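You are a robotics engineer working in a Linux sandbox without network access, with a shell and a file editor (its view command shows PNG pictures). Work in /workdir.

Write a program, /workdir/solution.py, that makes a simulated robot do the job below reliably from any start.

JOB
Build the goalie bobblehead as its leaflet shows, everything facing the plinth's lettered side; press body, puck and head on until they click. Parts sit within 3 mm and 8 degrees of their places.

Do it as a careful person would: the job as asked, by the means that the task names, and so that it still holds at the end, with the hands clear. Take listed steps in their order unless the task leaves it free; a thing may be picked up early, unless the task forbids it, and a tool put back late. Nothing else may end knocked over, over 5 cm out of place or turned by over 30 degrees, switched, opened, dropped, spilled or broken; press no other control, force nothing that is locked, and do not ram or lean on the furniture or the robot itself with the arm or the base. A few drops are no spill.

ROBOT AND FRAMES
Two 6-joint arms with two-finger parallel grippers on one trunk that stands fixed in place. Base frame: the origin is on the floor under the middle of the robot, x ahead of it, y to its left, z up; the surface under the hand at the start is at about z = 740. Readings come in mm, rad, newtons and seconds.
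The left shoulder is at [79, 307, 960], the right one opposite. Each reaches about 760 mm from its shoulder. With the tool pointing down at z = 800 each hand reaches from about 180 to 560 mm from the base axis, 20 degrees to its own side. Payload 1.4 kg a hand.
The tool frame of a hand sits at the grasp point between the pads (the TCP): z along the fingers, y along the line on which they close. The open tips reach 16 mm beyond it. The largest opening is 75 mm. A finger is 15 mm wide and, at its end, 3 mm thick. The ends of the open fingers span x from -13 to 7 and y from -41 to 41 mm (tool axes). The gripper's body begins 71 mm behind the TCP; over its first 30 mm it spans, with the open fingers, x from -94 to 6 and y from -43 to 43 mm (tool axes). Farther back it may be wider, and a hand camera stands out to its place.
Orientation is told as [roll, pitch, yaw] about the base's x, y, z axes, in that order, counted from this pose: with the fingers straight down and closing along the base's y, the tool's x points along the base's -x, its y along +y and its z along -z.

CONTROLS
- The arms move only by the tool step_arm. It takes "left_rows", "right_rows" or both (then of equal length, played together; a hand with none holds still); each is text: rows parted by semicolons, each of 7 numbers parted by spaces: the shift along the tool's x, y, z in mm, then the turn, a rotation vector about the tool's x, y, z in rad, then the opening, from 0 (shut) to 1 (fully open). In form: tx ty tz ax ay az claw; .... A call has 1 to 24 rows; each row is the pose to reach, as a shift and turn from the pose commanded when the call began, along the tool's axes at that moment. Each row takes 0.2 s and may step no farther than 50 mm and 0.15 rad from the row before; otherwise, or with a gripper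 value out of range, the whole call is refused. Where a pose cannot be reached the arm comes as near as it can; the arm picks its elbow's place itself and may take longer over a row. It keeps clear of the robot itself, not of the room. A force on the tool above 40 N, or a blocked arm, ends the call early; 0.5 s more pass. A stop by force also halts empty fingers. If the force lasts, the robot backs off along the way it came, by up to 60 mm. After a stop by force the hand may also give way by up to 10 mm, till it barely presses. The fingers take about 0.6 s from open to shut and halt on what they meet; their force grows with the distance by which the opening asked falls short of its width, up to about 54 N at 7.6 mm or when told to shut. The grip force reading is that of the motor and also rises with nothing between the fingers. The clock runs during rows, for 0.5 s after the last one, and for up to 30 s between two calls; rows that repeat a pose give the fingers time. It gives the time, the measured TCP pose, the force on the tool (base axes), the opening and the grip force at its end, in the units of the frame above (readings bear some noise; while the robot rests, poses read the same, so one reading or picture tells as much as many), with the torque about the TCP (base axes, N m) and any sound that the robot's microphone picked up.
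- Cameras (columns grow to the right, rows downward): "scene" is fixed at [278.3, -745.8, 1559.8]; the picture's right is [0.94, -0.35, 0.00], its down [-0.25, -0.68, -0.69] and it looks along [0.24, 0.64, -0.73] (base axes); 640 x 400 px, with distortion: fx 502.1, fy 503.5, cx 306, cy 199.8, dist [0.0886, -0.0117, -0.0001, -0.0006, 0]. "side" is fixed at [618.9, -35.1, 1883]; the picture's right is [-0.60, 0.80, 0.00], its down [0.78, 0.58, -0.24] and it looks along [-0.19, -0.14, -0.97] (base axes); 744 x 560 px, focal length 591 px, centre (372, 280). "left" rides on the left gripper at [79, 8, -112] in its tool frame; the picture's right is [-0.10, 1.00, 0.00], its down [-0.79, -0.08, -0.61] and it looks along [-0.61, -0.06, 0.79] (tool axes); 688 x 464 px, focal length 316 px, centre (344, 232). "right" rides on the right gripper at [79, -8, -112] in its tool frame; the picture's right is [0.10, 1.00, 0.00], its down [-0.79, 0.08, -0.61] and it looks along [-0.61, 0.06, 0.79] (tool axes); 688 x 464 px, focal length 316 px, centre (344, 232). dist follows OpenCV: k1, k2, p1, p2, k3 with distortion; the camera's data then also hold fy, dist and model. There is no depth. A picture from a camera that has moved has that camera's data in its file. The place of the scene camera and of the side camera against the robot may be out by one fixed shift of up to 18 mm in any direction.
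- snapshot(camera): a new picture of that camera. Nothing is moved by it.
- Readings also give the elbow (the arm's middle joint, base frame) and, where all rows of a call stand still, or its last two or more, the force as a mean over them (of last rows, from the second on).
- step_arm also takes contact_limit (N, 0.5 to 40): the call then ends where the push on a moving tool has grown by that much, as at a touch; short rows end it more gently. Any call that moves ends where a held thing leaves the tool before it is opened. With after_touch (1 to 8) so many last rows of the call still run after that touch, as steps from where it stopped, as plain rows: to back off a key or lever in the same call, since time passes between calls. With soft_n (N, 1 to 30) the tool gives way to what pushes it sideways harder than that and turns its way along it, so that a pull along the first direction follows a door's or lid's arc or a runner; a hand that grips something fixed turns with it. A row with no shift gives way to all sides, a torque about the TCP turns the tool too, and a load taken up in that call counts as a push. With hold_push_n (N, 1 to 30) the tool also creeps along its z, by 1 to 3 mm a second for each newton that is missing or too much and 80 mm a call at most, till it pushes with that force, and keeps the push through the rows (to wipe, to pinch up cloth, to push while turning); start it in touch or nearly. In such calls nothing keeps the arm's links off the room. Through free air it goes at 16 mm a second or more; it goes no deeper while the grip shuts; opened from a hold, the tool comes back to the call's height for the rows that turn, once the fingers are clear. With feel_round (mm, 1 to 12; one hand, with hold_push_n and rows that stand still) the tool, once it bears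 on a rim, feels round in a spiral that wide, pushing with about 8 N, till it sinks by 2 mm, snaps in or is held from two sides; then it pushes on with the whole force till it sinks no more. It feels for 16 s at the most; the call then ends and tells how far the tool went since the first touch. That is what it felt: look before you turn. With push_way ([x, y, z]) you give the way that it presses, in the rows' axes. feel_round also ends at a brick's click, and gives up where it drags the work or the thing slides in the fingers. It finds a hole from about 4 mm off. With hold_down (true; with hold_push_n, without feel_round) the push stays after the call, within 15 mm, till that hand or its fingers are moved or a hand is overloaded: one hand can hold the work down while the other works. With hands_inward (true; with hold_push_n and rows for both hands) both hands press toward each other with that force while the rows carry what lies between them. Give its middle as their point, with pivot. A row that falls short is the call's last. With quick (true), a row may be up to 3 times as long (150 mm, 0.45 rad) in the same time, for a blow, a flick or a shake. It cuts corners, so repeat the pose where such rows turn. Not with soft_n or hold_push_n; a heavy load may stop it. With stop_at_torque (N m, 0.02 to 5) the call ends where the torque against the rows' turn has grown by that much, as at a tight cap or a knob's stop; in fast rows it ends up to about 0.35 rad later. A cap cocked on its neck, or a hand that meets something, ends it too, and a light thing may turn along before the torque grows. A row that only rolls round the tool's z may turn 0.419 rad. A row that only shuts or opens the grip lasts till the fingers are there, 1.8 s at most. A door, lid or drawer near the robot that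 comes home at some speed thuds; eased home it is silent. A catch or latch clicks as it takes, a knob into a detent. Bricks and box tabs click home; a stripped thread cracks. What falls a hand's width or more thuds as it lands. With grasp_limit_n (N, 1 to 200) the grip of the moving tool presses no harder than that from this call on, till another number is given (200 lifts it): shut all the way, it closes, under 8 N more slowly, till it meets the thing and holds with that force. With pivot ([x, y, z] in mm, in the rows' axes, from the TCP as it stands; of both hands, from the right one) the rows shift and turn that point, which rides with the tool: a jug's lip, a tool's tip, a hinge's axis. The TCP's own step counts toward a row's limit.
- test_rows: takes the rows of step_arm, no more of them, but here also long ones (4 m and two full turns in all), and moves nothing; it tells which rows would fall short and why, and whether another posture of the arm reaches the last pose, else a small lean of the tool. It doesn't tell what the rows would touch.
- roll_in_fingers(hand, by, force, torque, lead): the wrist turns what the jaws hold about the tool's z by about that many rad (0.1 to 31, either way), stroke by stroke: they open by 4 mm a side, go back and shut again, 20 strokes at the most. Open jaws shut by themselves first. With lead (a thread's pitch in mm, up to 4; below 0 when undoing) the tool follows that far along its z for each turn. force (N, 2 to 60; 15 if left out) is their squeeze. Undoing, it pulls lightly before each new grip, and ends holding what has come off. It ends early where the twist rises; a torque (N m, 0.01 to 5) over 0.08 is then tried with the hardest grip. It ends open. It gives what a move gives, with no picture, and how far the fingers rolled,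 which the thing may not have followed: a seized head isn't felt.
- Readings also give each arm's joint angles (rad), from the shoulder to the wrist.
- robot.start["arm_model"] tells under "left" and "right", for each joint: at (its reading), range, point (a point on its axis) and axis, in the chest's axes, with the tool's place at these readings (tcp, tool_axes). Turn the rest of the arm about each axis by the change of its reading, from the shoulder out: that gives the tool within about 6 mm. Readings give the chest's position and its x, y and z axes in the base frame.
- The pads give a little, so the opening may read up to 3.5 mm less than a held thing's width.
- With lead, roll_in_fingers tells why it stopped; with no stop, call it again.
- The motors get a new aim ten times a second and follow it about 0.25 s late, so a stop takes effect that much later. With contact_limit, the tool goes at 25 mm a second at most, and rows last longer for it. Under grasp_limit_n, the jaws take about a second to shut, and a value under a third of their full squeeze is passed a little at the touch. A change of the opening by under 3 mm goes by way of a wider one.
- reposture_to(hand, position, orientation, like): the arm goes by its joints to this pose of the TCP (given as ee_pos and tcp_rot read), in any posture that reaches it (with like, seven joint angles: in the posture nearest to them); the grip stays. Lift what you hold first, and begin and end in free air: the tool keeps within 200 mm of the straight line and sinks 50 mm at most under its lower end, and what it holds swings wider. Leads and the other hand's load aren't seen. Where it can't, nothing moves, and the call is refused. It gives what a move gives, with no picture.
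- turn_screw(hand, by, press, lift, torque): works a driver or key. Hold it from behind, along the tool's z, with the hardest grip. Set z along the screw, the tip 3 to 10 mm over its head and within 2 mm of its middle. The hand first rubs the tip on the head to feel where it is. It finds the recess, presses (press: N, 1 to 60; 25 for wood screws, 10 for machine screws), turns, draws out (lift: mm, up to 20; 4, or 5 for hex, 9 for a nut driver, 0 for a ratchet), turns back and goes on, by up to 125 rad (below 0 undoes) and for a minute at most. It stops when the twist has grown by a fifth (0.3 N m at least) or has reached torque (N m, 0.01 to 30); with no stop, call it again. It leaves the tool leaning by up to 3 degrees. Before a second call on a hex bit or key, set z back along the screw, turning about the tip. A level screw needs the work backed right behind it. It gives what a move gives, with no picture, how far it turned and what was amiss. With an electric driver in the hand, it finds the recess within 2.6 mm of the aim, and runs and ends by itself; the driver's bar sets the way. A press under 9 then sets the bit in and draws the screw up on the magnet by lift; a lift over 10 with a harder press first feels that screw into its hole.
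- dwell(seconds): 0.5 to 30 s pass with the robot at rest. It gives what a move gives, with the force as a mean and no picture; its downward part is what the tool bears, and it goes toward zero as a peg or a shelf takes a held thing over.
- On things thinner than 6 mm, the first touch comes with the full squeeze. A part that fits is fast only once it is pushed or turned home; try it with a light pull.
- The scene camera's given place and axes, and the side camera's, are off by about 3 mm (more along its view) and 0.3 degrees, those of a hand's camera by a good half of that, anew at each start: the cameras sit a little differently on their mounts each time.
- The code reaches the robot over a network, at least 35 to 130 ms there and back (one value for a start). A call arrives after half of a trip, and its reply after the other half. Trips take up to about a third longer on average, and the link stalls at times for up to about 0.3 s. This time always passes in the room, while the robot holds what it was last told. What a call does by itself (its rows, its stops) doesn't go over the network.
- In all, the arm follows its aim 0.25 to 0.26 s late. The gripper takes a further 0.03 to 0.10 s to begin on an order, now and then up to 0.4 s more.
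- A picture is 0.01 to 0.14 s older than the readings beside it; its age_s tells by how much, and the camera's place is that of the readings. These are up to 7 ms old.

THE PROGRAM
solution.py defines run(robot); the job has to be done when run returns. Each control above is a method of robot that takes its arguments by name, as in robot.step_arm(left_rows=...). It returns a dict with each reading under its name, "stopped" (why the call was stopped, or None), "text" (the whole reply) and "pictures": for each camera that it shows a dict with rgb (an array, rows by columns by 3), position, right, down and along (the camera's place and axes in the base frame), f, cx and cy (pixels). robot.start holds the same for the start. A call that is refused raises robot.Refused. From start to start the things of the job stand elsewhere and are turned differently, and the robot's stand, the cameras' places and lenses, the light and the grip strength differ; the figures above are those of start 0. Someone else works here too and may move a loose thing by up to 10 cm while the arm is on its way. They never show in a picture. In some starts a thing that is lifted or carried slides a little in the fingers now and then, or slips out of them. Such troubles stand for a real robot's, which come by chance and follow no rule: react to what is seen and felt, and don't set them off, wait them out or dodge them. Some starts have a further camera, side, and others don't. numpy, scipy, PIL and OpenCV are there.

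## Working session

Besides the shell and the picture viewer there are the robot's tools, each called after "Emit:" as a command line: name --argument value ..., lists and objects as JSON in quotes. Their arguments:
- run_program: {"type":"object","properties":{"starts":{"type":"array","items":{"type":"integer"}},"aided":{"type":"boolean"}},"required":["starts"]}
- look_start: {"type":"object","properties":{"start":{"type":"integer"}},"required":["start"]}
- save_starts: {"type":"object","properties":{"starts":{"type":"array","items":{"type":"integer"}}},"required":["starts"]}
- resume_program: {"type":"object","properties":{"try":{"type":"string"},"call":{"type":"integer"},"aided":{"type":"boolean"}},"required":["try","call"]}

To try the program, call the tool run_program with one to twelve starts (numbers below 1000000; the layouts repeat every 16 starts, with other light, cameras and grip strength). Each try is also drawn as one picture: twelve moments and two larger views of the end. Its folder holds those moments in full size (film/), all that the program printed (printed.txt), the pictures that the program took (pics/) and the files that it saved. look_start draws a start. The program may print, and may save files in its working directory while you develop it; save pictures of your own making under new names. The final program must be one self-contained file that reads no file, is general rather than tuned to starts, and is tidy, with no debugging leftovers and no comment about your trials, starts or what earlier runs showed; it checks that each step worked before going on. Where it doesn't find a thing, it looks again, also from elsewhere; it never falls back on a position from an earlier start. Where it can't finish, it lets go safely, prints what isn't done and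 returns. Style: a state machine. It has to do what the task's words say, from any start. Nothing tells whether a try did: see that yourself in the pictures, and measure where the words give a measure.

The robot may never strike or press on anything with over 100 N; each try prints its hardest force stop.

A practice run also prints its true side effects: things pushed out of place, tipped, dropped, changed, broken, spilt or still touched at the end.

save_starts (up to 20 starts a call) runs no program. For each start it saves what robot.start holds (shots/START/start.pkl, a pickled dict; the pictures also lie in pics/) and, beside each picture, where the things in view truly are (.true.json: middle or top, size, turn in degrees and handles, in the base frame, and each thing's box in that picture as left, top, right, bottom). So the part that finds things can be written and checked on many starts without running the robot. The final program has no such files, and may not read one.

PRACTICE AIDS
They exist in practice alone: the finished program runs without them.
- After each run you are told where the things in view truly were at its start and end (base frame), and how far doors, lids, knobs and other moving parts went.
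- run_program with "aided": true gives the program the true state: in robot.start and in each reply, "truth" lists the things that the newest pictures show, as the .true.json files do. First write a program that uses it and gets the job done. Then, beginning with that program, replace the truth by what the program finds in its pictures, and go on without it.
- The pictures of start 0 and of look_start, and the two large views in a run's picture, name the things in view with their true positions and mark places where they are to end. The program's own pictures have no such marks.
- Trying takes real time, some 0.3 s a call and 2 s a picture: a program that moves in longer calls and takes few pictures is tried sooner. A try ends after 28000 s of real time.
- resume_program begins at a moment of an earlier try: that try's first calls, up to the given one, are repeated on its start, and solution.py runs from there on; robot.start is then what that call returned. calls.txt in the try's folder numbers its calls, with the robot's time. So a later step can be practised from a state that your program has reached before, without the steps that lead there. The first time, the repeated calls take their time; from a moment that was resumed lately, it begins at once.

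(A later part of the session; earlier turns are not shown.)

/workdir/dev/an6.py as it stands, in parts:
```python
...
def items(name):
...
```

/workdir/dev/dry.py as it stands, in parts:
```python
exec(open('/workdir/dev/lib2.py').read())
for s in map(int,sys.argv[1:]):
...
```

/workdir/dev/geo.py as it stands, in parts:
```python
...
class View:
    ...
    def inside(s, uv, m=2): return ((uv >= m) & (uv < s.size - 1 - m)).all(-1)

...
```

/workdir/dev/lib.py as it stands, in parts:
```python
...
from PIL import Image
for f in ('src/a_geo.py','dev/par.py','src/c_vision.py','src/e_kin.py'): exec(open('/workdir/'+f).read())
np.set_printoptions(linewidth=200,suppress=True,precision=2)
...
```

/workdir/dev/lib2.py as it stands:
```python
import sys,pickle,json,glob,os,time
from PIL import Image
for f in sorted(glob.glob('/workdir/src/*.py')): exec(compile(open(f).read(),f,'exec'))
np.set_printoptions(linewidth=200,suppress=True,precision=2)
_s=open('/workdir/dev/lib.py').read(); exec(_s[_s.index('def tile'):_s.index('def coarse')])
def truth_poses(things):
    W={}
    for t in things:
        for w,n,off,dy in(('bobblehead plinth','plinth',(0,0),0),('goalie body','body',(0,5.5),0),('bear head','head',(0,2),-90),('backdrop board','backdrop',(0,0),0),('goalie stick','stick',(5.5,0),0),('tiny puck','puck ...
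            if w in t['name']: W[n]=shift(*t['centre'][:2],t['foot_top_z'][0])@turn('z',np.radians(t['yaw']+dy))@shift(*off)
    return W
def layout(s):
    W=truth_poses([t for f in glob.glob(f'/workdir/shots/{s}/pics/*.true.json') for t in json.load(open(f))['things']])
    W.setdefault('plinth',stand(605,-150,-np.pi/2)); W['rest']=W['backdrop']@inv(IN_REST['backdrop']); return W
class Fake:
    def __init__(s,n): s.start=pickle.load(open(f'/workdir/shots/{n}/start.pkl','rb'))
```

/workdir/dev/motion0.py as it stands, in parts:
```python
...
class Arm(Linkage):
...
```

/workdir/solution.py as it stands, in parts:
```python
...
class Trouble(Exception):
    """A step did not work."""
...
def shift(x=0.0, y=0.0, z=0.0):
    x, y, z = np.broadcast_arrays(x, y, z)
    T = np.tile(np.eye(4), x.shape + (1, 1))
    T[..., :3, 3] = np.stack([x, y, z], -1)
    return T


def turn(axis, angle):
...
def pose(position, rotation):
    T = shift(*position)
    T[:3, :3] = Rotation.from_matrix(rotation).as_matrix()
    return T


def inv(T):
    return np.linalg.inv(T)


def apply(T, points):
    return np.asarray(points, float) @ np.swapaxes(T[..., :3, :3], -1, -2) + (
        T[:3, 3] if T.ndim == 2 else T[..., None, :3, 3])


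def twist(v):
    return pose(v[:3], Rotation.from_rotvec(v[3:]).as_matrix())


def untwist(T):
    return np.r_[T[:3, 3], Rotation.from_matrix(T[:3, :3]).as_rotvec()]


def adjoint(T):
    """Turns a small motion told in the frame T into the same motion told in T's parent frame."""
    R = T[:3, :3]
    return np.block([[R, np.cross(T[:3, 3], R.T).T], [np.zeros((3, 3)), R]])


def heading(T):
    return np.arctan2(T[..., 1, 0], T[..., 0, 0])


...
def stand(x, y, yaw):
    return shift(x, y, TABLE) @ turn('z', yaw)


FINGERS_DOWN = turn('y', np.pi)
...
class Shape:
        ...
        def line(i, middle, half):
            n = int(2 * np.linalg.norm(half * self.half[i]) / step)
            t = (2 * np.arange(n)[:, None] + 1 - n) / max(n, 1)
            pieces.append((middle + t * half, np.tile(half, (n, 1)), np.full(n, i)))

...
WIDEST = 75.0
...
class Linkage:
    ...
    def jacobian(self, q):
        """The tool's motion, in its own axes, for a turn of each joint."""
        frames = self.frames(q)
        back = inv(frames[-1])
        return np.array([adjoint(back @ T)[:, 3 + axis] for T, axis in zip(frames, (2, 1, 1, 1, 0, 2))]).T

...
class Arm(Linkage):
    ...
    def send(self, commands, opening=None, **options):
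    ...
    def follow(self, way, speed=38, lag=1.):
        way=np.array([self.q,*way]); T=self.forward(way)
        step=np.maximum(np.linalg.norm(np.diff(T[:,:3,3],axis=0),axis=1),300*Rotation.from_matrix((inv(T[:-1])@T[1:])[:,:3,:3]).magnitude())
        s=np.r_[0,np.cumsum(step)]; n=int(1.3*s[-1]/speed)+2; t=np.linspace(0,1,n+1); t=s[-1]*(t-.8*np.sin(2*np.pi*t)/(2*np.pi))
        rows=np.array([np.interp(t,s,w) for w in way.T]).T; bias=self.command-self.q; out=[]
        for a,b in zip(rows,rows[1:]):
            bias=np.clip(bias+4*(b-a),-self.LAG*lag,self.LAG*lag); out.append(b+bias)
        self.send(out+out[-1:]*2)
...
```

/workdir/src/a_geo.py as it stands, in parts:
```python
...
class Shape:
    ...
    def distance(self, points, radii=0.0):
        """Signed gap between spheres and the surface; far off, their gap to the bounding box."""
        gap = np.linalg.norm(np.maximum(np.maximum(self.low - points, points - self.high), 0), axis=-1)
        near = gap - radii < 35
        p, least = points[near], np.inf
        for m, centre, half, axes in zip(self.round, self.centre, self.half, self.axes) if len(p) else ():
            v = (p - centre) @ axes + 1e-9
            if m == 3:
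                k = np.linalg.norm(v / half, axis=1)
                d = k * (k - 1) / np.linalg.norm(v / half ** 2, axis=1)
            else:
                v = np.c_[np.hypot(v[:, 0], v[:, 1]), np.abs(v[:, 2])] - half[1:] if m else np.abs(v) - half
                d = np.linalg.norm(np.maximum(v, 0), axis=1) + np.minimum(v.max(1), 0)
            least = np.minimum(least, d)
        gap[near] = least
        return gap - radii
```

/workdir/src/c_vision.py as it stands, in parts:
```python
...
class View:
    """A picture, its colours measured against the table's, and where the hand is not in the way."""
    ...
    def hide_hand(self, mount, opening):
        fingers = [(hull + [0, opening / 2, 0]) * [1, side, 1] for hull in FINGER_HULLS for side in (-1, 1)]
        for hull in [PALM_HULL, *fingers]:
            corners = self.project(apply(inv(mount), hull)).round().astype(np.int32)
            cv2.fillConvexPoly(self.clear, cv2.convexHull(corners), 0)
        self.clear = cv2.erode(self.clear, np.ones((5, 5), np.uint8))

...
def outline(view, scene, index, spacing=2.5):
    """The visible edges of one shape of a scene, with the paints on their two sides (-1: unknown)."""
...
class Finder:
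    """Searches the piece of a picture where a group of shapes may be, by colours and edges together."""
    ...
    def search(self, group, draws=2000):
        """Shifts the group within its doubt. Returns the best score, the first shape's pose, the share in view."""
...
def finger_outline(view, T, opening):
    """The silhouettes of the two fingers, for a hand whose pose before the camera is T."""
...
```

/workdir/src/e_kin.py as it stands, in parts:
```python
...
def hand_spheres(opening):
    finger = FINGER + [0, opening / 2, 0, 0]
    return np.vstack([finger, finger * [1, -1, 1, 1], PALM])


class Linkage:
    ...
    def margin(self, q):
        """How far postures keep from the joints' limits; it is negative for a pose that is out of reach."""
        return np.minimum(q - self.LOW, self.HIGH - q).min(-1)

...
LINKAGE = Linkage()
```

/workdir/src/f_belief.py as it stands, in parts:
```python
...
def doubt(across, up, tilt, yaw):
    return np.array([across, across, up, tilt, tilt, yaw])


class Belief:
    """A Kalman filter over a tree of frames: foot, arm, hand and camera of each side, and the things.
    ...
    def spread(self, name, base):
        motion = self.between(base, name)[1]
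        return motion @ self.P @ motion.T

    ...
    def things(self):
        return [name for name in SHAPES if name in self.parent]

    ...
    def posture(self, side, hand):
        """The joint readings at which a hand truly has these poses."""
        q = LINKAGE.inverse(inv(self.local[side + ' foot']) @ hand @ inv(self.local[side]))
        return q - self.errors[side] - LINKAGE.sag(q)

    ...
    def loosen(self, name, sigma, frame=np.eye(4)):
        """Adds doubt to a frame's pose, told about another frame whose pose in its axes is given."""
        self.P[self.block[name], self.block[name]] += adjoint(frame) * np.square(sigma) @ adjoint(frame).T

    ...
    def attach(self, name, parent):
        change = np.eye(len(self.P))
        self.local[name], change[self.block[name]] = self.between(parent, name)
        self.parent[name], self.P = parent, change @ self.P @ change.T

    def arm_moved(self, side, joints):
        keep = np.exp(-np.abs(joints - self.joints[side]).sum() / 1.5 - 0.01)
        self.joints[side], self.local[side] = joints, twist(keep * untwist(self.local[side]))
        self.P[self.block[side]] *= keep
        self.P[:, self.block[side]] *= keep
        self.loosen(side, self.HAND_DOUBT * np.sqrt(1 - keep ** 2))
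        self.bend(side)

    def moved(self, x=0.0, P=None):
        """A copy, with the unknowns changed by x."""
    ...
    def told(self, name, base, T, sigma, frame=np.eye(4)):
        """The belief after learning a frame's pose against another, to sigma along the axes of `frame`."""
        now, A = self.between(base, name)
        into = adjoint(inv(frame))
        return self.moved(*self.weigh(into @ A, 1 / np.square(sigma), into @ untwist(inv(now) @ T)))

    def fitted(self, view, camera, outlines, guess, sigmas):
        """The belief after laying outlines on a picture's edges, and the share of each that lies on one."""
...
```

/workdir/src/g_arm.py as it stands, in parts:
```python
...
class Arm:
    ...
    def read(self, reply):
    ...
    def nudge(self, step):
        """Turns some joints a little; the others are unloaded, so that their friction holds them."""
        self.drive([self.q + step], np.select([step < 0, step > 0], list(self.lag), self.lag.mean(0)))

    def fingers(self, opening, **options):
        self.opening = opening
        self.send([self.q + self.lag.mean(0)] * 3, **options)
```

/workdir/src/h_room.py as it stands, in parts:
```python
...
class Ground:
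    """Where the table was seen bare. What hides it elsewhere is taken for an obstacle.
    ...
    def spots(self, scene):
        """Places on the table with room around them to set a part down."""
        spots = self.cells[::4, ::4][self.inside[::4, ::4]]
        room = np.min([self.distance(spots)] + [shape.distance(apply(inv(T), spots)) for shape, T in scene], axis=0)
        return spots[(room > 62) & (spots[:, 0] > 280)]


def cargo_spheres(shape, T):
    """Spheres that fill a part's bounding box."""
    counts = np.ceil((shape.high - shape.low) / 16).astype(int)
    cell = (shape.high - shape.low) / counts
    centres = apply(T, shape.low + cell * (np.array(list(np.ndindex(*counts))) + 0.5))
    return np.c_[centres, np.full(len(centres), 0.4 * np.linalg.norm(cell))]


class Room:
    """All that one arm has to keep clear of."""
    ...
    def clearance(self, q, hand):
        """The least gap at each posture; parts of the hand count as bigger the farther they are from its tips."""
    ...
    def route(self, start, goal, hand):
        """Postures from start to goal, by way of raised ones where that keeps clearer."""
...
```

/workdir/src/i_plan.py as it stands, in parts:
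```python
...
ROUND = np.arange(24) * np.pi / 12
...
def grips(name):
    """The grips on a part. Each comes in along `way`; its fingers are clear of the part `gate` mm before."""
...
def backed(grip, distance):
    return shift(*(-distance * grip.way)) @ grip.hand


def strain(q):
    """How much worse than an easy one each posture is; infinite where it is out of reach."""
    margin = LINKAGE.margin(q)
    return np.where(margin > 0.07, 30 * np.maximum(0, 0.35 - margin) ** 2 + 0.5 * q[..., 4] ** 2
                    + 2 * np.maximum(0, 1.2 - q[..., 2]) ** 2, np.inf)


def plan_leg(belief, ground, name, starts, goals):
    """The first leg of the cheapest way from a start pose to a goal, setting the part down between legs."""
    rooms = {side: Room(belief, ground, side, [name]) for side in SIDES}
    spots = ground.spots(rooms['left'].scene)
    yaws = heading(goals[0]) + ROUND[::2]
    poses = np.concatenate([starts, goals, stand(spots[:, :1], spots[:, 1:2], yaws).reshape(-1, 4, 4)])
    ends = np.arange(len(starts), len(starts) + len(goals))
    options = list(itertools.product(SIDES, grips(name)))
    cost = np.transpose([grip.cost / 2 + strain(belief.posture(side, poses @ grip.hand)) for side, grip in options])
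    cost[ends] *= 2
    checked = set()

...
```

```bash
cd /workdir; cat > /tmp/t.py <<'E'
exec(open('/workdir/dev/lib2.py').read())
for n in HOLDS: print(n,len(grips(n)),[(round(g.hand[2,3]),round(np.arccos(-g.hand[2,2]),2)) for g in grips(n) if g.hand[1,1]**2<.01 and g.hand[0,1]<0])
for s,n in((6,'backdrop'),(15,'backdrop'),(1,'body'),(1,'puck')):
    W=layout(s); r=Fake(s); arms={k:Arm(r,k) for k in SIDES}; b=Belief(arms)
    for k,sg in SIDES.items(): b.arm_moved(k,PARK*[sg,1,1,1,1,1])
    for m,T in W.items(): b.put(m,'world',T,doubt(1,1,.01,.01))
    R=Room(b,None,'right',[n]); print(s,n)
    for g in grips(n):
        if g.hand[0,1]>0: continue
        out=[]
        for T in(W[n],W['plinth']@SEATS[n].pose):
            q=b.posture('right',np.array([T@backed(g,d) for d in(0,g.gate+25)])); out+=[LINKAGE.margin(q),R.clearance(q,hand_spheres(g.opening))]
        print(round(g.hand[2,3]),round(np.arccos(-g.hand[2,2]),2),*out)
E
python3 /tmp/t.py
```

```text
backdrop 54 [(53, np.float64(0.1)), (52, np.float64(0.25)), (52, np.float64(0.4)), (52, np.float64(0.55)), (51, np.float64(0.7)), (50, np.float64(0.85)), (50, np.float64(1.0)), (49, np.float64(1.15)), (49, np.float64(1.3)), (68, np.float64(0.1)), (67, np.float64(0.25)), (67, np.float64(0.4)), (67, np.float64(0.55)), (66, np.float64(0.7)), (65, np.float64(0.85)), (65, np.float64(1.0)), (64, np.float64(1.15)), (64, np.float64(1.3)), (83, np.float64(0.1)), (82, np.float64(0.25)), (82, np.float64(0.4)), (82, np.float64(0.55)), (81, np.float64(0.7)), (80, np.float64(0.85)), (80, np.float64(1.0)), (79, np.float64(1.15)), (79, np.float64(1.3))]
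body 8 []
stick 36 [(62, np.float64(0.21)), (62, np.float64(0.31)), (61, np.float64(0.44)), (61, np.float64(0.58)), (60, np.float64(0.72)), (59, np.float64(0.87)), (58, np.float64(1.01)), (57, np.float64(1.16)), (56, np.float64(1.3)), (78, np.float64(0.21)), (78, np.float64(0.31)), (77, np.float64(0.44)), (77, np.float64(0.58)), (76, np.float64(0.72)), (75, np.float64(0.87)), (74, np.float64(1.01)), (73, np.float64(1.16)), (72, np.float64(1.3))]
puck 9 [(19, np.float64(0.1)), (19, np.float64(0.25)), (19, np.float64(0.4)), (19, np.float64(0.55)), (18, np.float64(0.7)), (17, np.float64(0.85)), (16, np.float64(1.0)), (14, np.float64(1.15)), (12, np.float64(1.3))]
head 216 [(47, np.float64(0.1)), (46, np.float64(0.25)), (46, np.float64(0.4)), (45, np.float64(0.55)), (45, np.float64(0.7)), (44, np.float64(0.85)), (43, np.float64(1.0)), (43, np.float64(1.15)), (42, np.float64(1.3))]
6 backdrop
53 0.1 [-0.19  0.7 ] [24.13 35.84] [-0.19  0.61] [-4.08  5.99]
52 0.25 [0.53 0.93] [23.91 36.4 ] [0.21 0.85] [-2.04  1.11]
52 0.4 [0.87 1.15] [23.44 39.44] [0.67 1.1 ] [ -8.86 -10.8 ]
52 0.55 [1.12 0.99] [23.27 35.55] [0.96 1.13] [-10.15  -9.48]
51 0.7 [1.1  0.85] [23.41 30.15] [1.19 0.99] [ -9.09 -14.9 ]
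50 0.85 [0.92 0.71] [23.86 27.32] [1.06 0.84] [-14.37 -18.99]
50 1.0 [0.78 0.56] [24.61 27.34] [0.91 0.69] [-18.1  -20.54]
49 1.15 [0.58 0.45] [4.66 4.66] [0.68 0.56] [-21.49 -20.36]
49 1.3 [0.28 0.12] [-17.38 -17.38] [0.38 0.24] [-21.83 -20.36]
68 0.1 [-0.19  0.62] [35.06 38.72] [-0.19  0.51] [-2.15  3.28]
67 0.25 [0.5  0.86] [35.03 41.63] [0.15 0.78] [-0.77  4.69]
67 0.4 [0.85 1.11] [35.05 42.34] [0.64 1.03] [-6.24 -2.  ]
67 0.55 [1.11 1.03] [35.03 38.82] [0.94 1.17] [ -8.94 -11.96]
66 0.7 [1.11 0.86] [35.08 43.  ] [1.17 1.  ] [-8.48 -9.74]
65 0.85 [0.93 0.72] [35.01 41.15] [1.07 0.85] [ -9.93 -14.9 ]
65 1.0 [0.78 0.56] [35.18 42.34] [0.91 0.69] [-17.06 -18.24]
64 1.15 [0.63 0.46] [19.66 19.66] [0.72 0.58] [-19.31 -19.09]
64 1.3 [0.32 0.18] [-2.38 -2.38] [0.42 0.29] [-20.25 -17.24]
83 0.1 [-0.19  0.51] [35.01 40.72] [-0.19  0.38] [42.14 45.22]
82 0.25 [0.47 0.78] [35.04 42.82] [0.07 0.69] [41.7   2.14]
82 0.4 [0.82 1.05] [35.05 46.07] [0.61 0.97] [-3.14  5.02]
82 0.55 [1.09 1.07] [35.03 36.36] [0.92 1.21] [-7.43 -6.31]
81 0.7 [1.12 0.88] [35.   47.97] [1.16 1.02] [ -7.63 -10.14]
80 0.85 [0.94 0.73] [35.1  46.37] [1.08 0.86] [-7.46 -9.59]
80 1.0 [0.79 0.57] [35.18 40.56] [0.92 0.7 ] [-12.94 -15.58]
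79 1.15 [0.67 0.46] [34.66 34.66] [0.77 0.58] [-16.79 -17.58]
79 1.3 [0.37 0.24] [12.62 12.62] [0.47 0.34] [-18.88 -16.25]
15 backdrop
53 0.1 [-0.19 -0.19] [15.41 21.82] [-0.19 -0.19] [-11.67 -10.19]
52 0.25 [-0.19 -0.19] [17.33 23.22] [-0.19 -0.19] [-12.57 -10.2 ]
52 0.4 [-0.19 -0.19] [21.09 26.39] [-0.19 -0.19] [-5.82 -8.71]
52 0.55 [-0.19 -0.19] [26.04 30.39] [-0.19 -0.19] [-12.69 -14.93]
51 0.7 [-0.19 -0.19] [31.4  34.51] [-0.19 -0.19] [-0.21  2.63]
50 0.85 [-0.19 -0.19] [34.83 38.24] [-0.19  0.39] [  2.23 -17.66]
50 1.0 [-0.19 -0.05] [24.55 27.33] [0.13 0.73] [-17.84 -16.77]
49 1.15 [-0.19  0.4 ] [5.46 4.65] [0.48 0.91] [-17.35 -14.01]
49 1.3 [-0.19  0.57] [-16.97 -17.39] [0.65 0.78] [-21.31 -15.39]
68 0.1 [-0.19 -0.19] [25.64 31.98] [-0.19 -0.19] [-10.03  -8.4 ]
67 0.25 [-0.19 -0.19] [28.03 34.1 ] [-0.19 -0.19] [-12.05 -13.12]
67 0.4 [-0.19 -0.19] [32.33 37.76] [-0.19 -0.19] [-4.52 -6.92]
67 0.55 [-0.19 -0.19] [37.89 42.77] [-0.19 -0.19] [-11.36 -13.15]
66 0.7 [-0.19 -0.19] [43.93 47.93] [-0.19 -0.19] [ 0.01 -1.68]
65 0.85 [-0.19 -0.19] [44.69 48.57] [-0.19  0.38] [8.24 4.18]
65 1.0 [-0.19 -0.08] [35.52 42.33] [0.12 0.73] [ -4.49 -15.59]
64 1.15 [-0.19  0.41] [19.93 19.65] [0.49 0.91] [-16.16 -13.2 ]
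64 1.3 [-0.19  0.59] [-2.19 -2.39] [0.66 0.81] [-19.62 -10.46]
83 0.1 [-0.19 -0.19] [35.79 41.31] [-0.19 -0.19] [-8.33 -7.23]
82 0.25 [-0.19 -0.19] [38.64 44.18] [-0.19 -0.19] [-7.25 -7.81]
82 0.4 [-0.19 -0.19] [43.48 49.24] [-0.19 -0.19] [-3.25 -5.22]
82 0.55 [-0.19 -0.19] [49.64 54.88] [-0.19 -0.19] [-2.58 -0.94]
81 0.7 [-0.19 -0.19] [52.23 54.2 ] [-0.19 -0.19] [0.4  0.44]
80 0.85 [-0.19 -0.19] [48.61 51.41] [-0.19  0.35] [5.34 4.93]
80 1.0 [-0.19 -0.19] [35.07 47.61] [0.1  0.72] [ -0.53 -14.22]
79 1.15 [-0.19  0.41] [34.42 34.65] [0.49 0.91] [-14.8  -12.25]
79 1.3 [-0.19  0.6 ] [12.69 12.61] [0.67 0.84] [-17.57  -9.77]
1 body
1 puck
19 0.1 [0.49 0.47] [ 1.86 41.29] [0.9  0.77] [ 1.84 38.65]
19 0.25 [0.83 0.8 ] [ 1.58 36.56] [0.98 0.98] [ 1.57 37.25]
19 0.4 [1.09 1.09] [ 1.34 35.15] [0.79 0.77] [ 1.33 35.18]
19 0.55 [1.12 1.04] [ 1.16 30.1 ] [0.62 0.57] [ 1.15 35.24]
18 0.7 [0.94 0.83] [ 1.03 24.69] [0.46 0.39] [ 1.03 35.83]
17 0.85 [0.79 0.66] [ 0.97 19.08] [0.33 0.22] [ 0.97 34.4 ]
16 1.0 [0.67 0.52] [-13.05  10.18] [0.22 0.09] [ 0.98 28.19]
14 1.15 [0.44 0.4 ] [-36.69 -19.13] [ 0.15 -0.  ] [-18.68  -1.12]
12 1.3 [0.12 0.03] [-59.89 -48.38] [-0.24 -0.35] [-41.88 -38.44]
```

```bash
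cd /workdir; python3 - <<'E'
s=open('src/a_geo.py').read()
s=s.replace("""                d = k * (k - 1) / np.linalg.norm(v / half ** 2, axis=1)
""","""                d = np.maximum(k * (k - 1) / np.linalg.norm(v / half ** 2, axis=1), (np.abs(v) - half).max(1))
""")
open('src/a_geo.py','w').write(s)
E
(python3 dev/dry.py 0 1 2 3 4 5 6 7 > /tmp/d1 2>&1 &  python3 dev/dry.py 8 9 10 11 12 13 14 15 >/tmp/d2 2>&1; wait); cat /tmp/d1 /tmp/d2
```

```text
0 6s back:r z51 p0.70 s-0 g22 m1.18/0.75 | body:l z70 p0.55 s-0 g26 m0.51/0.78 ->(520,0) | body:r z70 p0.55 s-0 g26 m0.78/0.73 | stic:r z77 p0.58 s-0 g30 m1.07/0.71 | puck:l z18 p0.70 s-0 g18 m0.31/0.80 ->(560,0) | puck:r z18 p0.70 s-0 g18 m0.95/0.94 | head:r z46 p0.40 s-90 g30 m1.03/0.35 ->(400,-80) | head:r z45 p0.70 s15 g54 m0.56/0.79
1 3s back:r z52 p0.40 s-0 g38 m1.03/1.13 | body:r z86 p0.25 s-0 g26 m0.34/0.84 | stic:r z77 p0.44 s-0 g30 m0.93/0.96 | puck:r z18 p0.70 s-0 g18 m0.97/0.51 | head:r z46 p0.40 s15 g54 m0.77/0.79
2 4s back:r z50 p1.00 s-0 g22 m0.45/0.71 ->(480,-40) | back:l z52 p0.40 s-0 g38 m0.41/0.98 | body:l z69 p0.70 s180 g22 m0.82/0.34 ->(400,0) | body:l z70 p0.55 s-0 g26 m0.26/0.85 | stic:r z59 p0.87 s-0 g26 m0.95/0.86 | puck:l z19 p0.10 s-0 g18 m0.91/0.62 | head:l z46 p0.40 s-120 g30 m0.46/0.56
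3 3s back:r z52 p0.25 s-0 g46 m0.82/0.78 | body:l z81 p1.30 s-0 g34 m0.17/0.47 | stic:r z77 p0.44 s-0 g30 m0.96/0.58 | puck:r z18 p0.70 s-0 g18 m0.38/0.48 | head:r z46 p0.40 s-0 g54 m0.32/0.59
4 3s back:r z52 p0.40 s-0 g38 m0.78/1.04 | body:r z69 p0.70 s180 g22 m0.80/0.30 ->(480,-320) | body:r z70 p0.55 s-0 g26 m0.27/0.99 | stic:r z77 p0.44 s-0 g30 m0.75/0.98 | puck:r z18 p0.70 s-0 g18 m1.08/0.73 | head:r z46 p0.40 s30 g54 m0.53/0.71
5 2s back:r z52 p0.40 s-0 g38 m0.87/0.95 | body:r z70 p0.55 s-0 g26 m0.68/1.08 | stic:r z77 p0.44 s-0 g30 m0.47/0.89 | puck:r z18 p0.70 s-0 g18 m0.32/0.74 | head:r z46 p0.40 s30 g54 m1.13/0.69
6 3s back:r z82 p0.40 s-0 g26 m0.82/0.61 | body:r z69 p0.70 s180 g22 m0.62/0.32 ->(480,-80) | body:r z70 p0.55 s-0 g26 m0.29/1.17 | stic:r z77 p0.44 s-0 g30 m0.64/0.88 | puck:r z18 p0.70 s-0 g18 m1.09/0.88 | head:r z45 p0.55 s-0 g50 m0.71/0.88
7 3s back:r z68 p0.10 s-0 g46 m0.61/0.66 | body:r z69 p0.70 s180 g22 m0.54/0.82 ->(320,80) | body:l z70 p0.55 s-0 g26 m0.49/0.77 | stic:r z77 p0.44 s-0 g30 m0.71/0.89 | puck:r z18 p0.70 s-0 g18 m0.89/0.35 | head:r z46 p0.25 s75 g34 m0.28/0.51
8 4s back:r z51 p0.70 s-0 g22 m0.97/0.75 | body:r z70 p0.55 s-0 g26 m0.94/0.73 | stic:r z77 p0.58 s-0 g30 m0.84/0.71 | puck:r z18 p0.70 s-0 g18 m0.91/0.94 | head:l z46 p0.40 s-165 g54 m0.88/0.41 ->(360,0) | head:r z45 p0.70 s15 g54 m0.63/0.79
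9 3s back:r z82 p0.40 s-0 g26 m0.64/0.48 | body:r z70 p0.55 s-0 g26 m0.74/1.08 | stic:r z77 p0.44 s-0 g30 m0.84/0.77 | puck:r z18 p0.70 s-0 g18 m1.17/0.95 | head:r z45 p0.55 s-0 g50 m0.47/0.81
10 3s back:r z52 p0.40 s-0 g38 m0.83/1.10 | body:r z70 p0.55 s-0 g26 m0.91/0.76 | stic:r z77 p0.44 s-0 g30 m0.69/0.97 | puck:r z18 p0.70 s-0 g18 m0.30/0.50 | head:r z46 p0.40 s30 g54 m0.39/0.80
11 3s back:r z52 p0.40 s-0 g38 m0.82/1.10 | body:r z70 p0.55 s-0 g26 m0.89/0.76 | stic:r z77 p0.44 s-0 g30 m0.46/0.97 | puck:r z18 p0.70 s-0 g18 m0.58/0.50 | head:r z46 p0.40 s-0 g54 m0.86/0.80
12 4s back:r z52 p0.55 s-0 g30 m0.91/0.86 | body:r z69 p0.70 s180 g22 m1.02/0.25 ->(440,-80) | body:r z70 p0.55 s-0 g26 m0.33/1.08 | stic:r z77 p0.44 s-0 g30 m0.86/0.77 | puck:r z18 p0.70 s-0 g18 m0.97/0.95 | head:r z45 p0.70 s-105 g34 m0.66/0.72 ->(440,-520) | head:r z45 p0.55 s-0 g50 m0.34/0.81
13 3s back:r z52 p0.25 s-0 g46 m0.58/0.77 | body:r z70 p0.55 s-0 g26 m0.57/0.99 | stic:r z77 p0.44 s-0 g30 m1.05/0.98 | puck:r z18 p0.70 s-0 g18 m1.16/0.73 | head:r z46 p0.40 s-30 g54 m0.49/0.58
14 4s back:r z52 p0.40 s-0 g38 m0.93/0.80 | body:r z70 p0.55 s-0 g26 m0.27/1.11 | stic:r z77 p0.44 s-0 g30 m1.08/0.76 | puck:r z18 p0.70 s-0 g18 m0.35/0.78 | head:l z46 p0.40 s-105 g30 m0.37/0.58 ->(320,80) | head:r z46 p0.40 s15 g54 m1.05/0.65
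15 4s FAIL backdrop | body:r z68 p0.85 s-0 g34 m0.57/0.29 | stic:r z58 p1.01 s-0 g22 m0.34/0.83 | puck:l z19 p0.10 s-0 g18 m0.85/0.56 | head:l z46 p0.40 s-0 g54 m0.44/0.50
```

```bash
cd /workdir; python3 - <<'E'
s=open('src/i_plan.py').read()
s=s.replace("spots = ground.spots(rooms['left'].scene)","spots = ground.spots(rooms['left'].scene)[:0 if name in IN_REST else None]")
open('src/i_plan.py','w').write(s)
E
cat > src/j_skills.py <<'E'


# ---------------------------------------------------------------- seeing and moving by sight

SUBSETS = np.array(list(itertools.product((0.0, 1.0), repeat=6)))
LANDING_NOISE = np.array([3.0, 3.5, 2.5, 2.5, 2.5, 2.5]) / 1000


class Skills:
    """The robot's senses and motions, all by way of one belief."""

    def __init__(self, robot):
        self.robot, self.ground, self.tint = robot, None, dict.fromkeys(SIDES)
        self.arms = {side: Arm(robot, side) for side in SIDES}
        self.belief = Belief(self.arms)
        for side, arm in self.arms.items():
            arm.listener = lambda arm=arm: self.belief.arm_moved(arm.side, arm.joints)
            arm.listener()

    def held(self, arm):
        return [name for name in self.belief.things() if self.belief.parent[name] == arm.side]

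    def calibrate(self, arm):
        """Learns how a camera sits on its hand from the fingers in its picture."""
        camera, view = arm.side + ' camera', View(self.robot.snapshot(camera=arm.side)['pictures'][arm.side])
        self.belief, _ = self.belief.fitted(
            view, camera, lambda trial: {arm.side: finger_outline(view, trial.pose(arm.side, camera), arm.width)},
            self.belief, (9, 8, 6, 4, 3, 2, 1.5, 1, 1))

    def picture(self, arm):
        view = View(self.robot.snapshot(camera=arm.side)['pictures'][arm.side], self.tint[arm.side])
        view.hide_hand(self.belief.local[arm.side + ' camera'], arm.width)
        return view

    @staticmethod
    def seek(belief, view, camera, name):
        """Searches for a thing and all that is joined to it. Returns how well it shows, and the belief so guided."""
        family = belief.family(name)
        others = belief.scene(camera, [other for other in belief.things() if other not in family])
        for _ in range(2):
            group = belief.scene(camera, family)
            score, T, share = Finder(view, group, belief.spread(family[0], camera), others).search(group)
            belief = belief.told(family[0], camera, T, doubt(2, 2, 0.03, 0.03))
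        return score / max(share, 0.25), belief

    def look(self, arm, *names, view=None):
        """Takes a picture and updates the belief from it; a thing may have been moved or have slid."""
        view, camera, prior = view or self.picture(arm), arm.side + ' camera', self.belief.moved()
        guess = prior
        for name in names:
            root = prior.root(name)
            jolt = doubt(3, 3, 0.12, 0.12) if prior.parent[root] in SIDES else doubt(12, 0, 0, 0.25)
            jolt[5] *= root != 'puck'
            frame = inv(prior.local[root]) if prior.parent[root] in SIDES else np.eye(4)
            jolted = guess.moved()
            jolted.loosen(root, jolt, frame)
            (score, guess), (other, jolted) = (self.seek(b, view, camera, name) for b in (guess, jolted))
            if other > score + 0.07:
                prior.loosen(root, jolt, frame)
                score, guess = other, jolted
            if score < 0.2:
                raise Trouble(f'the {name} is not seen where it was')
        shown = [member for name in names for member in prior.family(name)]
        shown_first = shown + [name for name in prior.things() if name not in shown]

        def outlines(trial):
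            scene = trial.scene(camera, shown_first)
            return {name: outline(view, scene, i) for i, name in enumerate(shown)}

        self.belief, shares = prior.fitted(view, camera, outlines, guess, (2.5, 2, 1.5, 1, 1))
        return shares

    def travel(self, arm, goal):
        """Takes the arm to a posture by a way that is clear."""
        held = self.held(arm)
        hand = np.vstack([hand_spheres(arm.width)] + [cargo_spheres(*thing) for thing in self.belief.scene(arm.side, held)])
        arm.follow(Room(self.belief, self.ground, arm.side, held).route(arm.q, goal, hand), 40)

    def park(self, arm):
        goal = PARK * [SIDES[arm.side], 1, 1, 1, 1, 1]
        if np.abs(arm.q - goal).max() > 0.1:
            self.travel(arm, goal)

    def slide(self, arm, hand, pace=12):
        """Takes the hand to a pose along a straight line."""
        start = self.belief.pose(arm.side)
        step = untwist(inv(start) @ hand)
        way = self.belief.posture(arm.side, np.array([start @ twist(t * step) for t in np.linspace(0, 1, 9)]))
        if LINKAGE.margin(way).min() < -0.01:
            raise Trouble(f'the {arm.side} hand cannot reach its goal')
        arm.follow(way[1:] - np.linspace(way[0] - arm.q, 0, 9)[1:], pace)

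    def miss(self, arm, point, goal):
        """The motion, in its own axes, that takes a frame that rides with the hand to its goal."""
        return untwist(inv(self.belief.pose(arm.side) @ point) @ goal)

    def steer(self, arm, point, goal, tolerance):
        """Nudges such a frame to its goal, each time by the few joints that promise to land it best."""
        for _ in range(14):
            miss = self.miss(arm, point, goal) / tolerance
            if np.abs(miss).max() < 1:
                return True
            J = adjoint(inv(point)) @ LINKAGE.jacobian(arm.q) / np.array(tolerance)[:, None]
            steps = np.linalg.pinv(J * SUBSETS[:, None]) @ miss * SUBSETS
            left = ((steps @ J.T - miss) ** 2).sum(1) + 0.5 * SUBSETS @ ((J * LANDING_NOISE) ** 2).sum(0).clip(0, 6)
            step = steps[1 + left[1:].argmin()]
            arm.nudge(step + np.where(step != 0, arm.play + np.sign(step) * arm.PLAY, 0))
        return False
E
cat > src/k_job.py <<'E'


# ---------------------------------------------------------------- the job

OVERVIEW = np.array([0.0, -0.3, 1.72, 1.48, 0, 0])


class Job(Skills):
    """The state machine. Each state is a method that does its step, checks it and returns the next state."""

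    def __init__(self, robot):
        super().__init__(robot)
        self.todo, self.leg = list(SEATS), None

    @property
    def part(self):
        return self.todo[0]

    @property
    def arm(self):
        return self.arms[self.leg.side]

    def run(self):
        state = self.start
        while state:
            state = state()

    def start(self):
        for arm in self.arms.values():
            self.park(arm)
            self.calibrate(arm)
        return self.survey

    def survey(self):
        sights = []
        for side, arm in self.arms.items():
            for azimuth in (0.45, -0.1, -0.65):
                self.travel(arm, OVERVIEW + [SIDES[side] * azimuth, 0, 0, 0, 0, 0])
                sights.append((side, arm.joints, self.picture(arm)))
            self.tint[side] = np.median([view.tint for _, _, view in sights[-3:]], axis=0)
            self.park(arm)
        self.find_things(sights)
        self.inspect('plinth')
        return self.choose

    def inspect(self, name):
        """Looks at a thing from near by."""
        middle = apply(self.belief.pose(name), SHAPES[name].middle)
        azimuth, pitch = (a.ravel() for a in np.meshgrid(ROUND, np.arange(0.2, 1.2, 0.15)))
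        hands = shift(*middle) @ turn('z', azimuth) @ turn('y', -pitch) @ FINGERS_DOWN @ shift(-10, 0, -120)
        options = []
        for side in SIDES:
            q = self.belief.posture(side, hands)
            gap = Room(self.belief, self.ground, side).clearance(q, hand_spheres(WIDEST))
            cost = strain(q) + 4 * (pitch - 0.6) ** 2 + np.maximum(0, 35 - gap) ** 2 / 50
            options.append((cost.min(), side, q[cost.argmin()]))
        _, side, q = min(options)
        self.take_over(side)
        self.travel(self.arms[side], q)
        self.look(self.arms[side], name)

    def take_over(self, side):
        for other in SIDES:
            if other != side:
                self.park(self.arms[other])

    def choose(self):
        if not self.todo:
            return self.finish
        self.inspect(self.part)
        seat, spins = SEATS[self.part], turn('z', ROUND if self.part == 'puck' else ROUND[:1])
        for arm in self.arms.values():
            self.park(arm)
        self.leg = plan_leg(self.belief, self.ground, self.part, self.belief.pose(self.part) @ spins,
                            self.belief.pose(seat.base) @ seat.pose @ spins)
        if self.part == 'puck':
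            self.belief.put('puck', 'world', self.leg.start, doubt(2, 0, 0, 0))
        return self.reach

    def reach(self):
        arm, grip, part = self.arm, self.leg.grip, self.part
        arm.fingers(grip.opening)
        self.travel(arm, self.belief.posture(arm.side, self.belief.pose(part) @ backed(grip, grip.gate + 25)))
        self.look(arm, part)
        self.slide(arm, self.belief.pose(part) @ backed(grip, grip.gate))
        across = min(1.0, (grip.opening - grip.width) / 6)
        for distance in (grip.gate, 0):
            self.look(arm, part)
            self.steer(arm, np.eye(4), self.belief.pose(part) @ backed(grip, distance), [2, across, 2, 0.02, 0.03, 0.02])
            if distance:
                self.slide(arm, self.belief.pose(part) @ grip.hand, 8)
        return self.grasp

    def grasp(self):
        arm, grip, part = self.arm, self.leg.grip, self.part
        arm.fingers(0)
        if not grip.width - 6 < arm.width < grip.width + 7:
            raise Trouble(f'the fingers missed the {part}')
        self.belief.attach(part, arm.side)
        self.belief.loosen(part, [0.5, 2, 0.5, 0.03, 0.03, 0.03 * (part != 'puck')], inv(self.belief.local[part]))
        self.slide(arm, shift(z=35) @ self.belief.pose(arm.side))
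        self.look(arm, part)
        return self.carry

    def carry(self):
        arm, part = self.arm, self.part
        self.travel(arm, self.belief.posture(arm.side, shift(z=40) @ self.leg.end @ self.belief.pose(arm.side, part)))
        return self.align if self.leg.final else self.set_down

    def set_down(self):
        arm, part = self.arm, self.part
        self.look(arm, part)
        self.slide(arm, shift(z=6) @ self.leg.end @ self.belief.pose(arm.side, part))
        self.steer(arm, self.belief.local[part], shift(z=3) @ self.leg.end, doubt(6, 3, 0.02, 0.05))
        self.slide(arm, shift(z=-7) @ self.belief.pose(arm.side), 4)
        self.belief.put(part, 'world', self.leg.end, doubt(4, 0, 0, 0.06 * (part != 'puck')))
        self.let_go()
        return self.choose

    def seat(self, height):
        """Where the part is to be when it hovers that high over the mouth of its seat."""
        seat = SEATS[self.part]
        T = self.belief.pose(seat.base) @ seat.pose @ shift(z=seat.depth + height)
        return T @ turn('z', heading(self.leg.end) - heading(T)) if self.part == 'puck' else T

    def align(self):
        arm, part, base = self.arm, self.part, SEATS[self.part].base
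        self.look(arm, part, base)
        self.slide(arm, self.seat(8) @ self.belief.pose(arm.side, part))
        tolerance = doubt(0.4, 2.5, 0.012, 0.012)
        for _ in range(4):
            self.look(arm, part, base)
            if np.abs(self.miss(arm, self.belief.local[part], self.seat(4)) / tolerance).max() < 1.3:
                break
            self.steer(arm, self.belief.local[part], self.seat(4), tolerance)
        return self.insert

    def let_go(self):
        arm, grip = self.arm, self.leg.grip
        part = self.belief.pose(arm.side) @ inv(grip.hand)
        arm.fingers(grip.opening)
        self.slide(arm, part @ backed(grip, grip.gate + 25))

    def finish(self):
        for arm in self.arms.values():
            self.park(arm)


def run(robot):
    Job(robot).run()
E
cat > dev/hooks.py <<'E'


# ---- development hooks
import pickle, time, traceback, os
np.set_printoptions(linewidth=220, suppress=True, precision=2)
LOG = open('log.txt', 'w'); N = dict(call=0, look=0); TRUTH = {}; SAVED = []
def say(*a): print('[%d]' % N['call'], *a, file=LOG, flush=True)
def mm(v): return np.r_[np.round(v[:3], 1), np.round(np.degrees(v[3:]), 1)]
class Spy:
    def __init__(s, robot): s.r = robot; s.start = robot.start; s.Refused = robot.Refused; s.last = None; s.note(robot.start)
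    def note(s, r):
        for t in r.get('truth') or []: TRUTH[t['name']] = t
    def __getattr__(s, name):
        def call(**k):
            r = getattr(s.r, name)(**k); N['call'] += 1; s.last = r; s.note(r)
            extra = [l for l in r['text'].splitlines() if not l.startswith(('time', 'left_', 'right_', 'chest')) and l.strip()] if name != 'snapshot' else []
            if extra or r['stopped']: say('TEXT', r['stopped'], extra)
            return r
        return call
def truth_poses(things):
    W = {}
    for t in things:
        for w, n, off, dy in (('bobblehead plinth','plinth',(0,0),0),('goalie body','body',(0,5.5),0),('bear head','head',(0,2),-90),('backdrop board','backdrop',(0,0),0),('goalie stick','stick',(5.5,0),0),('tiny puck','puck',(0,0),0)):
            if w in t['name']: W[n] = shift(*t['centre'][:2], t['foot_top_z'][0]) @ turn('z', np.radians(t['yaw'] + dy)) @ shift(*off)
    return W
def overlay(view, belief, camera, names, text):
    scene = belief.scene(camera, belief.things()); uv = np.vstack([outline(view, scene, belief.things().index(n)).uv for n in names] + [np.zeros((0, 2))])
    if len(uv) < 2: uv = np.array([[0, 0], view.size], float)
    size = 480; c = (uv.min(0) + uv.max(0)) / 2; s = size / ((uv.max(0) - uv.min(0)).max() + 30); M = np.c_[-np.eye(2) * s, size / 2 + c * s]
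    im = cv2.warpAffine((255 * (view.rgb / 255) ** .6).astype(np.uint8), M, (size, size), flags=cv2.INTER_CUBIC)
    for u in uv @ M[:, :2].T + M[:, 2]: cv2.circle(im, tuple((u * 8).astype(int)), 3, (0, 255, 255), -1, cv2.LINE_AA, 3)
    cv2.putText(im, text, (2, 16), 0, .55, (255, 255, 0)); cv2.imwrite('look%03d.jpg' % N['look'], im[..., ::-1], [1, 90])
_look, _seek, _steer = Skills.look, Skills.seek, Skills.steer; SCORES = []
def seek(*a):
    r = _seek(*a); SCORES.append(round(float(r[0]), 2)); return r
Skills.seek = staticmethod(seek)
def look(self, arm, *names, view=None):
    view = view or self.picture(arm); N['look'] += 1; SCORES.clear(); b0 = self.belief.moved(); cam = arm.side + ' camera'; shares = {}
    pickle.dump((b0, view.rgb.astype(np.uint8), view.tint, arm.side, arm.width, names), open('look%03d.pkl' % N['look'], 'wb')) if PICKLES else 0
    try:
        shares = _look(self, arm, *names, view=view); return shares
    finally:
        say('look', N['look'], names, SCORES, {k: round(float(v), 2) for k, v in shares.items()}, *[mm(untwist(inv(b0.pose(n, cam)) @ self.belief.pose(n, cam))) for n in names])
        overlay(view, self.belief, cam, [m for n in names for m in self.belief.family(n)], '%d %s' % (N['look'], ' '.join(names)))
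Skills.look = look
def steer(self, arm, point, goal, tol):
    m0, c0 = self.miss(arm, point, goal), N['call']; ok = _steer(self, arm, point, goal, tol); say('steer', ok, N['call'] - c0, mm(m0), '->', mm(self.miss(arm, point, goal))); return ok
Skills.steer = steer
def truth_things(self, sights):
    W = truth_poses(TRUTH.values()); b = self.belief
    if 'plinth' not in W: W['plinth'] = stand(605, -150, -np.pi / 2)
    for n in ('plinth', 'body', 'head', 'puck'): b.put(n, 'world', W[n], doubt(3, 0, 0, .03 * (n != 'puck')))
    b.put('rest', 'world', W['backdrop'] @ inv(IN_REST['backdrop']), doubt(3, 0, 0, .03))
    for n, T in IN_REST.items(): b.put(n, 'rest', T, doubt(.5, .3, .015, .005))
    views = []
    for side, q, view in sights: c = b.moved(); c.arm_moved(side, q); views.append((view, c.pose(side + ' camera')))
    self.ground = Ground(b, views); cv2.imwrite('ground.png', np.clip(self.ground.height[::-1, ::-1] * .8 + 20 * self.ground.inside[::-1, ::-1], 0, 255).astype(np.uint8))
PICKLES = True
def traced(name):
    f = getattr(Job, name)
    def g(self, *a):
        leg = self.leg
        say('==', name, self.todo[:1], 't=%.0f' % (self.robot.last or {'time': 0})['time'], *a, *(('%s final=%s z%.0f p%.2f' % (leg.side, leg.final, leg.grip.hand[2, 3], np.arccos(-leg.grip.hand[2, 2])), leg.end[:2, 3]) if name == 'reach' else ('w=%.1f' % self.arm.width,) if leg else ()))
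        return f(self, *a)
    g.__name__ = name; setattr(Job, name, g)
def run(robot):
    for n in STATES:
        if hasattr(Job, n): traced(n)
    try: Job(Spy(robot)).run()
    except BaseException: say(traceback.format_exc()); print(traceback.format_exc()[-600:])
STATES = 'start survey choose reach grasp carry set_down align insert press release verify recover finish give_up'.split()
E
cat > dev/x3.py <<'E'
Job.find_things = truth_things
def insert(self):
    arm, part, seat = self.arm, self.part, SEATS[self.part]
    def rep(tag):
        r = self.robot.last; s = arm.side
        say(tag, 'miss', mm(untwist(inv(self.seat(0)) @ self.belief.pose(part))), 'F', arm.force, 'M', r[s + '_moment'], 'lead', (1000 * (arm.command - arm.q)).round(), 'w', arm.width)
    rep('hover')
    self.slide(arm, self.seat(-3) @ self.belief.pose(arm.side, part), 3); rep('down')
    self.slide(arm, self.seat(-seat.depth - 2) @ self.belief.pose(arm.side, part), 3); rep('down2')
    for F in (3, 6, 10, 15, 20, 25):
        T = self.belief.pose(part); J = adjoint(inv(self.belief.local[part])) @ LINKAGE.jacobian(arm.q)
        tau = J.T @ np.r_[0, 0, -F, 0, 0, 0]; down = np.linalg.solve(J, [0, 0, -1, 0, 0, 0])
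        goal = arm.q + tau / arm.STIFFNESS
        try: arm.send([*np.linspace(arm.command, goal, 4)[1:], goal, goal])
        except Trouble as e: say(e); break
        rep('press %d tau %s' % (F, (tau / 1000).round(1)))
    self.robot.snapshot(camera=arm.side); say([ (t['name'], t['centre'], t['foot_top_z'], t['yaw'], t['tilt']) for t in self.robot.last['truth'] if 'tilt' in t])
    arm.send([*np.linspace(arm.command, arm.q, 4)[1:], arm.q]); rep('relaxed')
    self.look(arm, part, seat.base); rep('seen')
    self.belief.attach(part, seat.base); self.belief.loosen(part, doubt(1, 1, .02, .02 * (part != 'puck')))
    self.let_go(); self.look(arm, part); say('end', mm(untwist(inv(seat.pose) @ self.belief.local[part])))
    self.todo.pop(0)
    return self.choose
Job.insert = insert
E
cat > build.sh <<'E'
#!/bin/bash
cd /workdir; cat src/*.py > solution.py; for f in "$@"; do cat dev/$f.py >> solution.py; done; python3 -m py_compile solution.py && wc -l solution.py
E
chmod +x build.sh; ./build.sh hooks x3
```

```text
1373 solution.py
```

Emit:
run_program --starts '[5]' --aided true

```text
start 5: the program ran to its end; ended at 10 s after 5 calls; force stops 0; side effects: none; picture: runs/009_start5/film.png
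truly, at the start (base frame, mm): backdrop board middle [409.0, -460.0, 791.0], turned -73.0 degrees; goalie stick middle [379.0, -361.0, 787.0], turned -73.0 degrees; goalie body middle [497.0, 14.0, 786.0], turned -103.0 degrees; tiny puck middle [384.0, -273.0, 745.0], turned 56.0 degrees; polar bear head middle [537.0, -275.0, 772.0], turned -30.0 degrees; neck spring middle [502.0, 13.0, 855.0], turned to -0.0 degrees (shut 0.0, open 10.0); slotted rest middle [395.0, -414.0, 748.0], turned -73.0 degrees; bobblehead plinth middle [505.0, -150.0, 752.0], turned -90.0 degrees; yellow button cap middle [480.0, 170.0, 749.0], turned -90.0 degrees; small cherry jar middle [-35.0, -522.0, 773.0], turned 180.0 degrees; battery cover middle [560.0, 150.0, 758.0], turned -90.0 degrees; blue battery middle [480.0, 238.0, 765.0], turned -90.0 degrees
truly, at the end (base frame, mm): backdrop board middle [409.0, -460.0, 791.0], turned -73.0 degrees; goalie stick middle [379.0, -361.0, 787.0], turned -73.0 degrees; goalie body middle [497.0, 14.0, 786.0], turned -103.0 degrees; tiny puck middle [384.0, -273.0, 745.0], turned 56.0 degrees; polar bear head middle [537.0, -275.0, 772.0], turned -30.0 degrees; slotted rest middle [395.0, -414.0, 748.0], turned -73.0 degrees; small cherry jar middle [-35.0, -522.0, 773.0], turned 180.0 degrees; thumb nut middle [480.0, 300.0, 747.0], turned -90.0 degrees; goal light base middle [520.0, 487.0, 769.0], turned -90.0 degrees; blue battery middle [480.0, 238.0, 765.0], turned -90.0 degrees; small sage tin middle [-35.0, -612.0, 768.0], turned 180.0 degrees; thumb nut middle [545.0, 300.0, 747.0], turned -90.0 degrees
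truly, parts that move: neck spring turns from 0 (shut) to 10 (open) degrees: -0 at the start, -0 to -0 on the way, -0 at the end
ll last):
  File "solution.py", line 1347, in run
    try: Job(Spy(robot)).run()
         ~~~~~~~~~~~~~~~~~~~^^
  File "solution.py", line 1154, in run
    state = state()
  File "solution.py", line 1341, in g
    say('==', name, self.todo[:1], 't=%.0f' % (self.robot.last or {'time': 0})['time'], *a, *(('%s final=%s z%.0f p%.2f' % (leg.side, leg.final, leg.grip.hand[2, 3], np.arccos(-leg.grip.hand[2, 2])), leg.end[:2, 3]) if name == 'reach' else ('w=%.1f' % self.arm.width,) if leg else ()))
                                              ~~~~~~~~~~~~~~~~~~~~~~~~~~~~~~~~^^^^^^^^
KeyError: 'time'
```

```bash
cd /workdir; python3 - <<'E'
s=open('dev/hooks.py').read()
s=s.replace("s.last = r; s.note(r)","s.last = {**(s.last or {}), **r}; s.note(r)")
open('dev/hooks.py','w').write(s)
E
./build.sh hooks x3
```

```text
1373 solution.py
```

Emit:
run_program --starts '[5]' --aided true

```text
start 5: the program ran to its end; ended at 43 s after 22 calls; force stops 0; side effects: none; picture: runs/010_start5/film.png
truly, at the start (base frame, mm): backdrop board middle [409.0, -460.0, 791.0], turned -73.0 degrees; goalie stick middle [379.0, -361.0, 787.0], turned -73.0 degrees; goalie body middle [497.0, 14.0, 786.0], turned -103.0 degrees; tiny puck middle [384.0, -273.0, 745.0], turned 56.0 degrees; polar bear head middle [537.0, -275.0, 772.0], turned -30.0 degrees; neck spring middle [502.0, 13.0, 855.0], turned to -0.0 degrees (shut 0.0, open 10.0); slotted rest middle [395.0, -414.0, 748.0], turned -73.0 degrees; bobblehead plinth middle [505.0, -150.0, 752.0], turned -90.0 degrees; yellow button cap middle [480.0, 170.0, 749.0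], turned -90.0 degrees; small cherry jar middle [-35.0, -522.0, 773.0], turned 180.0 degrees; battery cover middle [560.0, 150.0, 758.0], turned -90.0 degrees; blue battery middle [480.0, 238.0, 765.0], turned -90.0 degrees
truly, at the end (base frame, mm): backdrop board middle [409.0, -460.0, 791.0], turned -73.0 degrees; goalie stick middle [379.0, -361.0, 787.0], turned -73.0 degrees; goalie body middle [497.0, 14.0, 786.0], turned -103.0 degrees; tiny puck middle [384.0, -273.0, 745.0], turned 56.0 degrees; polar bear head middle [537.0, -275.0, 772.0], turned -30.0 degrees; bobblehead plinth middle [505.0, -150.0, 752.0], turned -90.0 degrees; neck spring middle [502.0, 13.0, 855.0], turned to -0.0 degrees (shut 0.0, open 10.0); goalie bobblehead leaflet middle [725.0, -92.0, 873.0], turned -83.0 degrees; battery cover middle [560.0, 150.0, 758.0], turned -90.0 degrees; slotted rest middle [395.0, -414.0, 748.0], turned -73.0 degrees; yellow button cap middle [480.0, 170.0, 749.0], turned -90.0 degrees; blue battery middle [480.0, 238.0, 765.0], turned -90.0 degrees; blue battery middle [545.0, 238.0, 765.0], turned -90.0 degrees; small cherry jar middle [-35.0, -522.0, 773.0], turned 180.0 degrees; small sage tin middle [-35.0, -612.0, 768.0], turned 180.0 degrees
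truly, parts that move: neck spring turns from 0 (shut) to 10 (open) degrees: -0 at the start, -0 to -0 on the way, -0 at the end
 in survey
    self.inspect('plinth')
    ~~~~~~~~~~~~^^^^^^^^^^
  File "solution.py", line 1188, in inspect
    self.look(self.arms[side], name)
    ~~~~~~~~~^^^^^^^^^^^^^^^^^^^^^^^
  File "solution.py", line 1317, in look
    pickle.dump((b0, view.rgb.astype(np.uint8), view.tint, arm.side, arm.width, names), open('look%03d.pkl' % N['look'], 'wb')) if PICKLES else 0
    ~~~~~~~~~~~^^^^^^^^^^^^^^^^^^^^^^^^^^^^^^^^^^^^^^^^^^^^^^^^^^^^^^^^^^^^^^^^^^^^^^^^^^^^^^^^^^^^^^^^^^^^^^^^^^^^^^^^^^^^^^^^
_pickle.PicklingError: Can't pickle <class '<run_path>.Belief'>: import of module '<run_path>' failed
```

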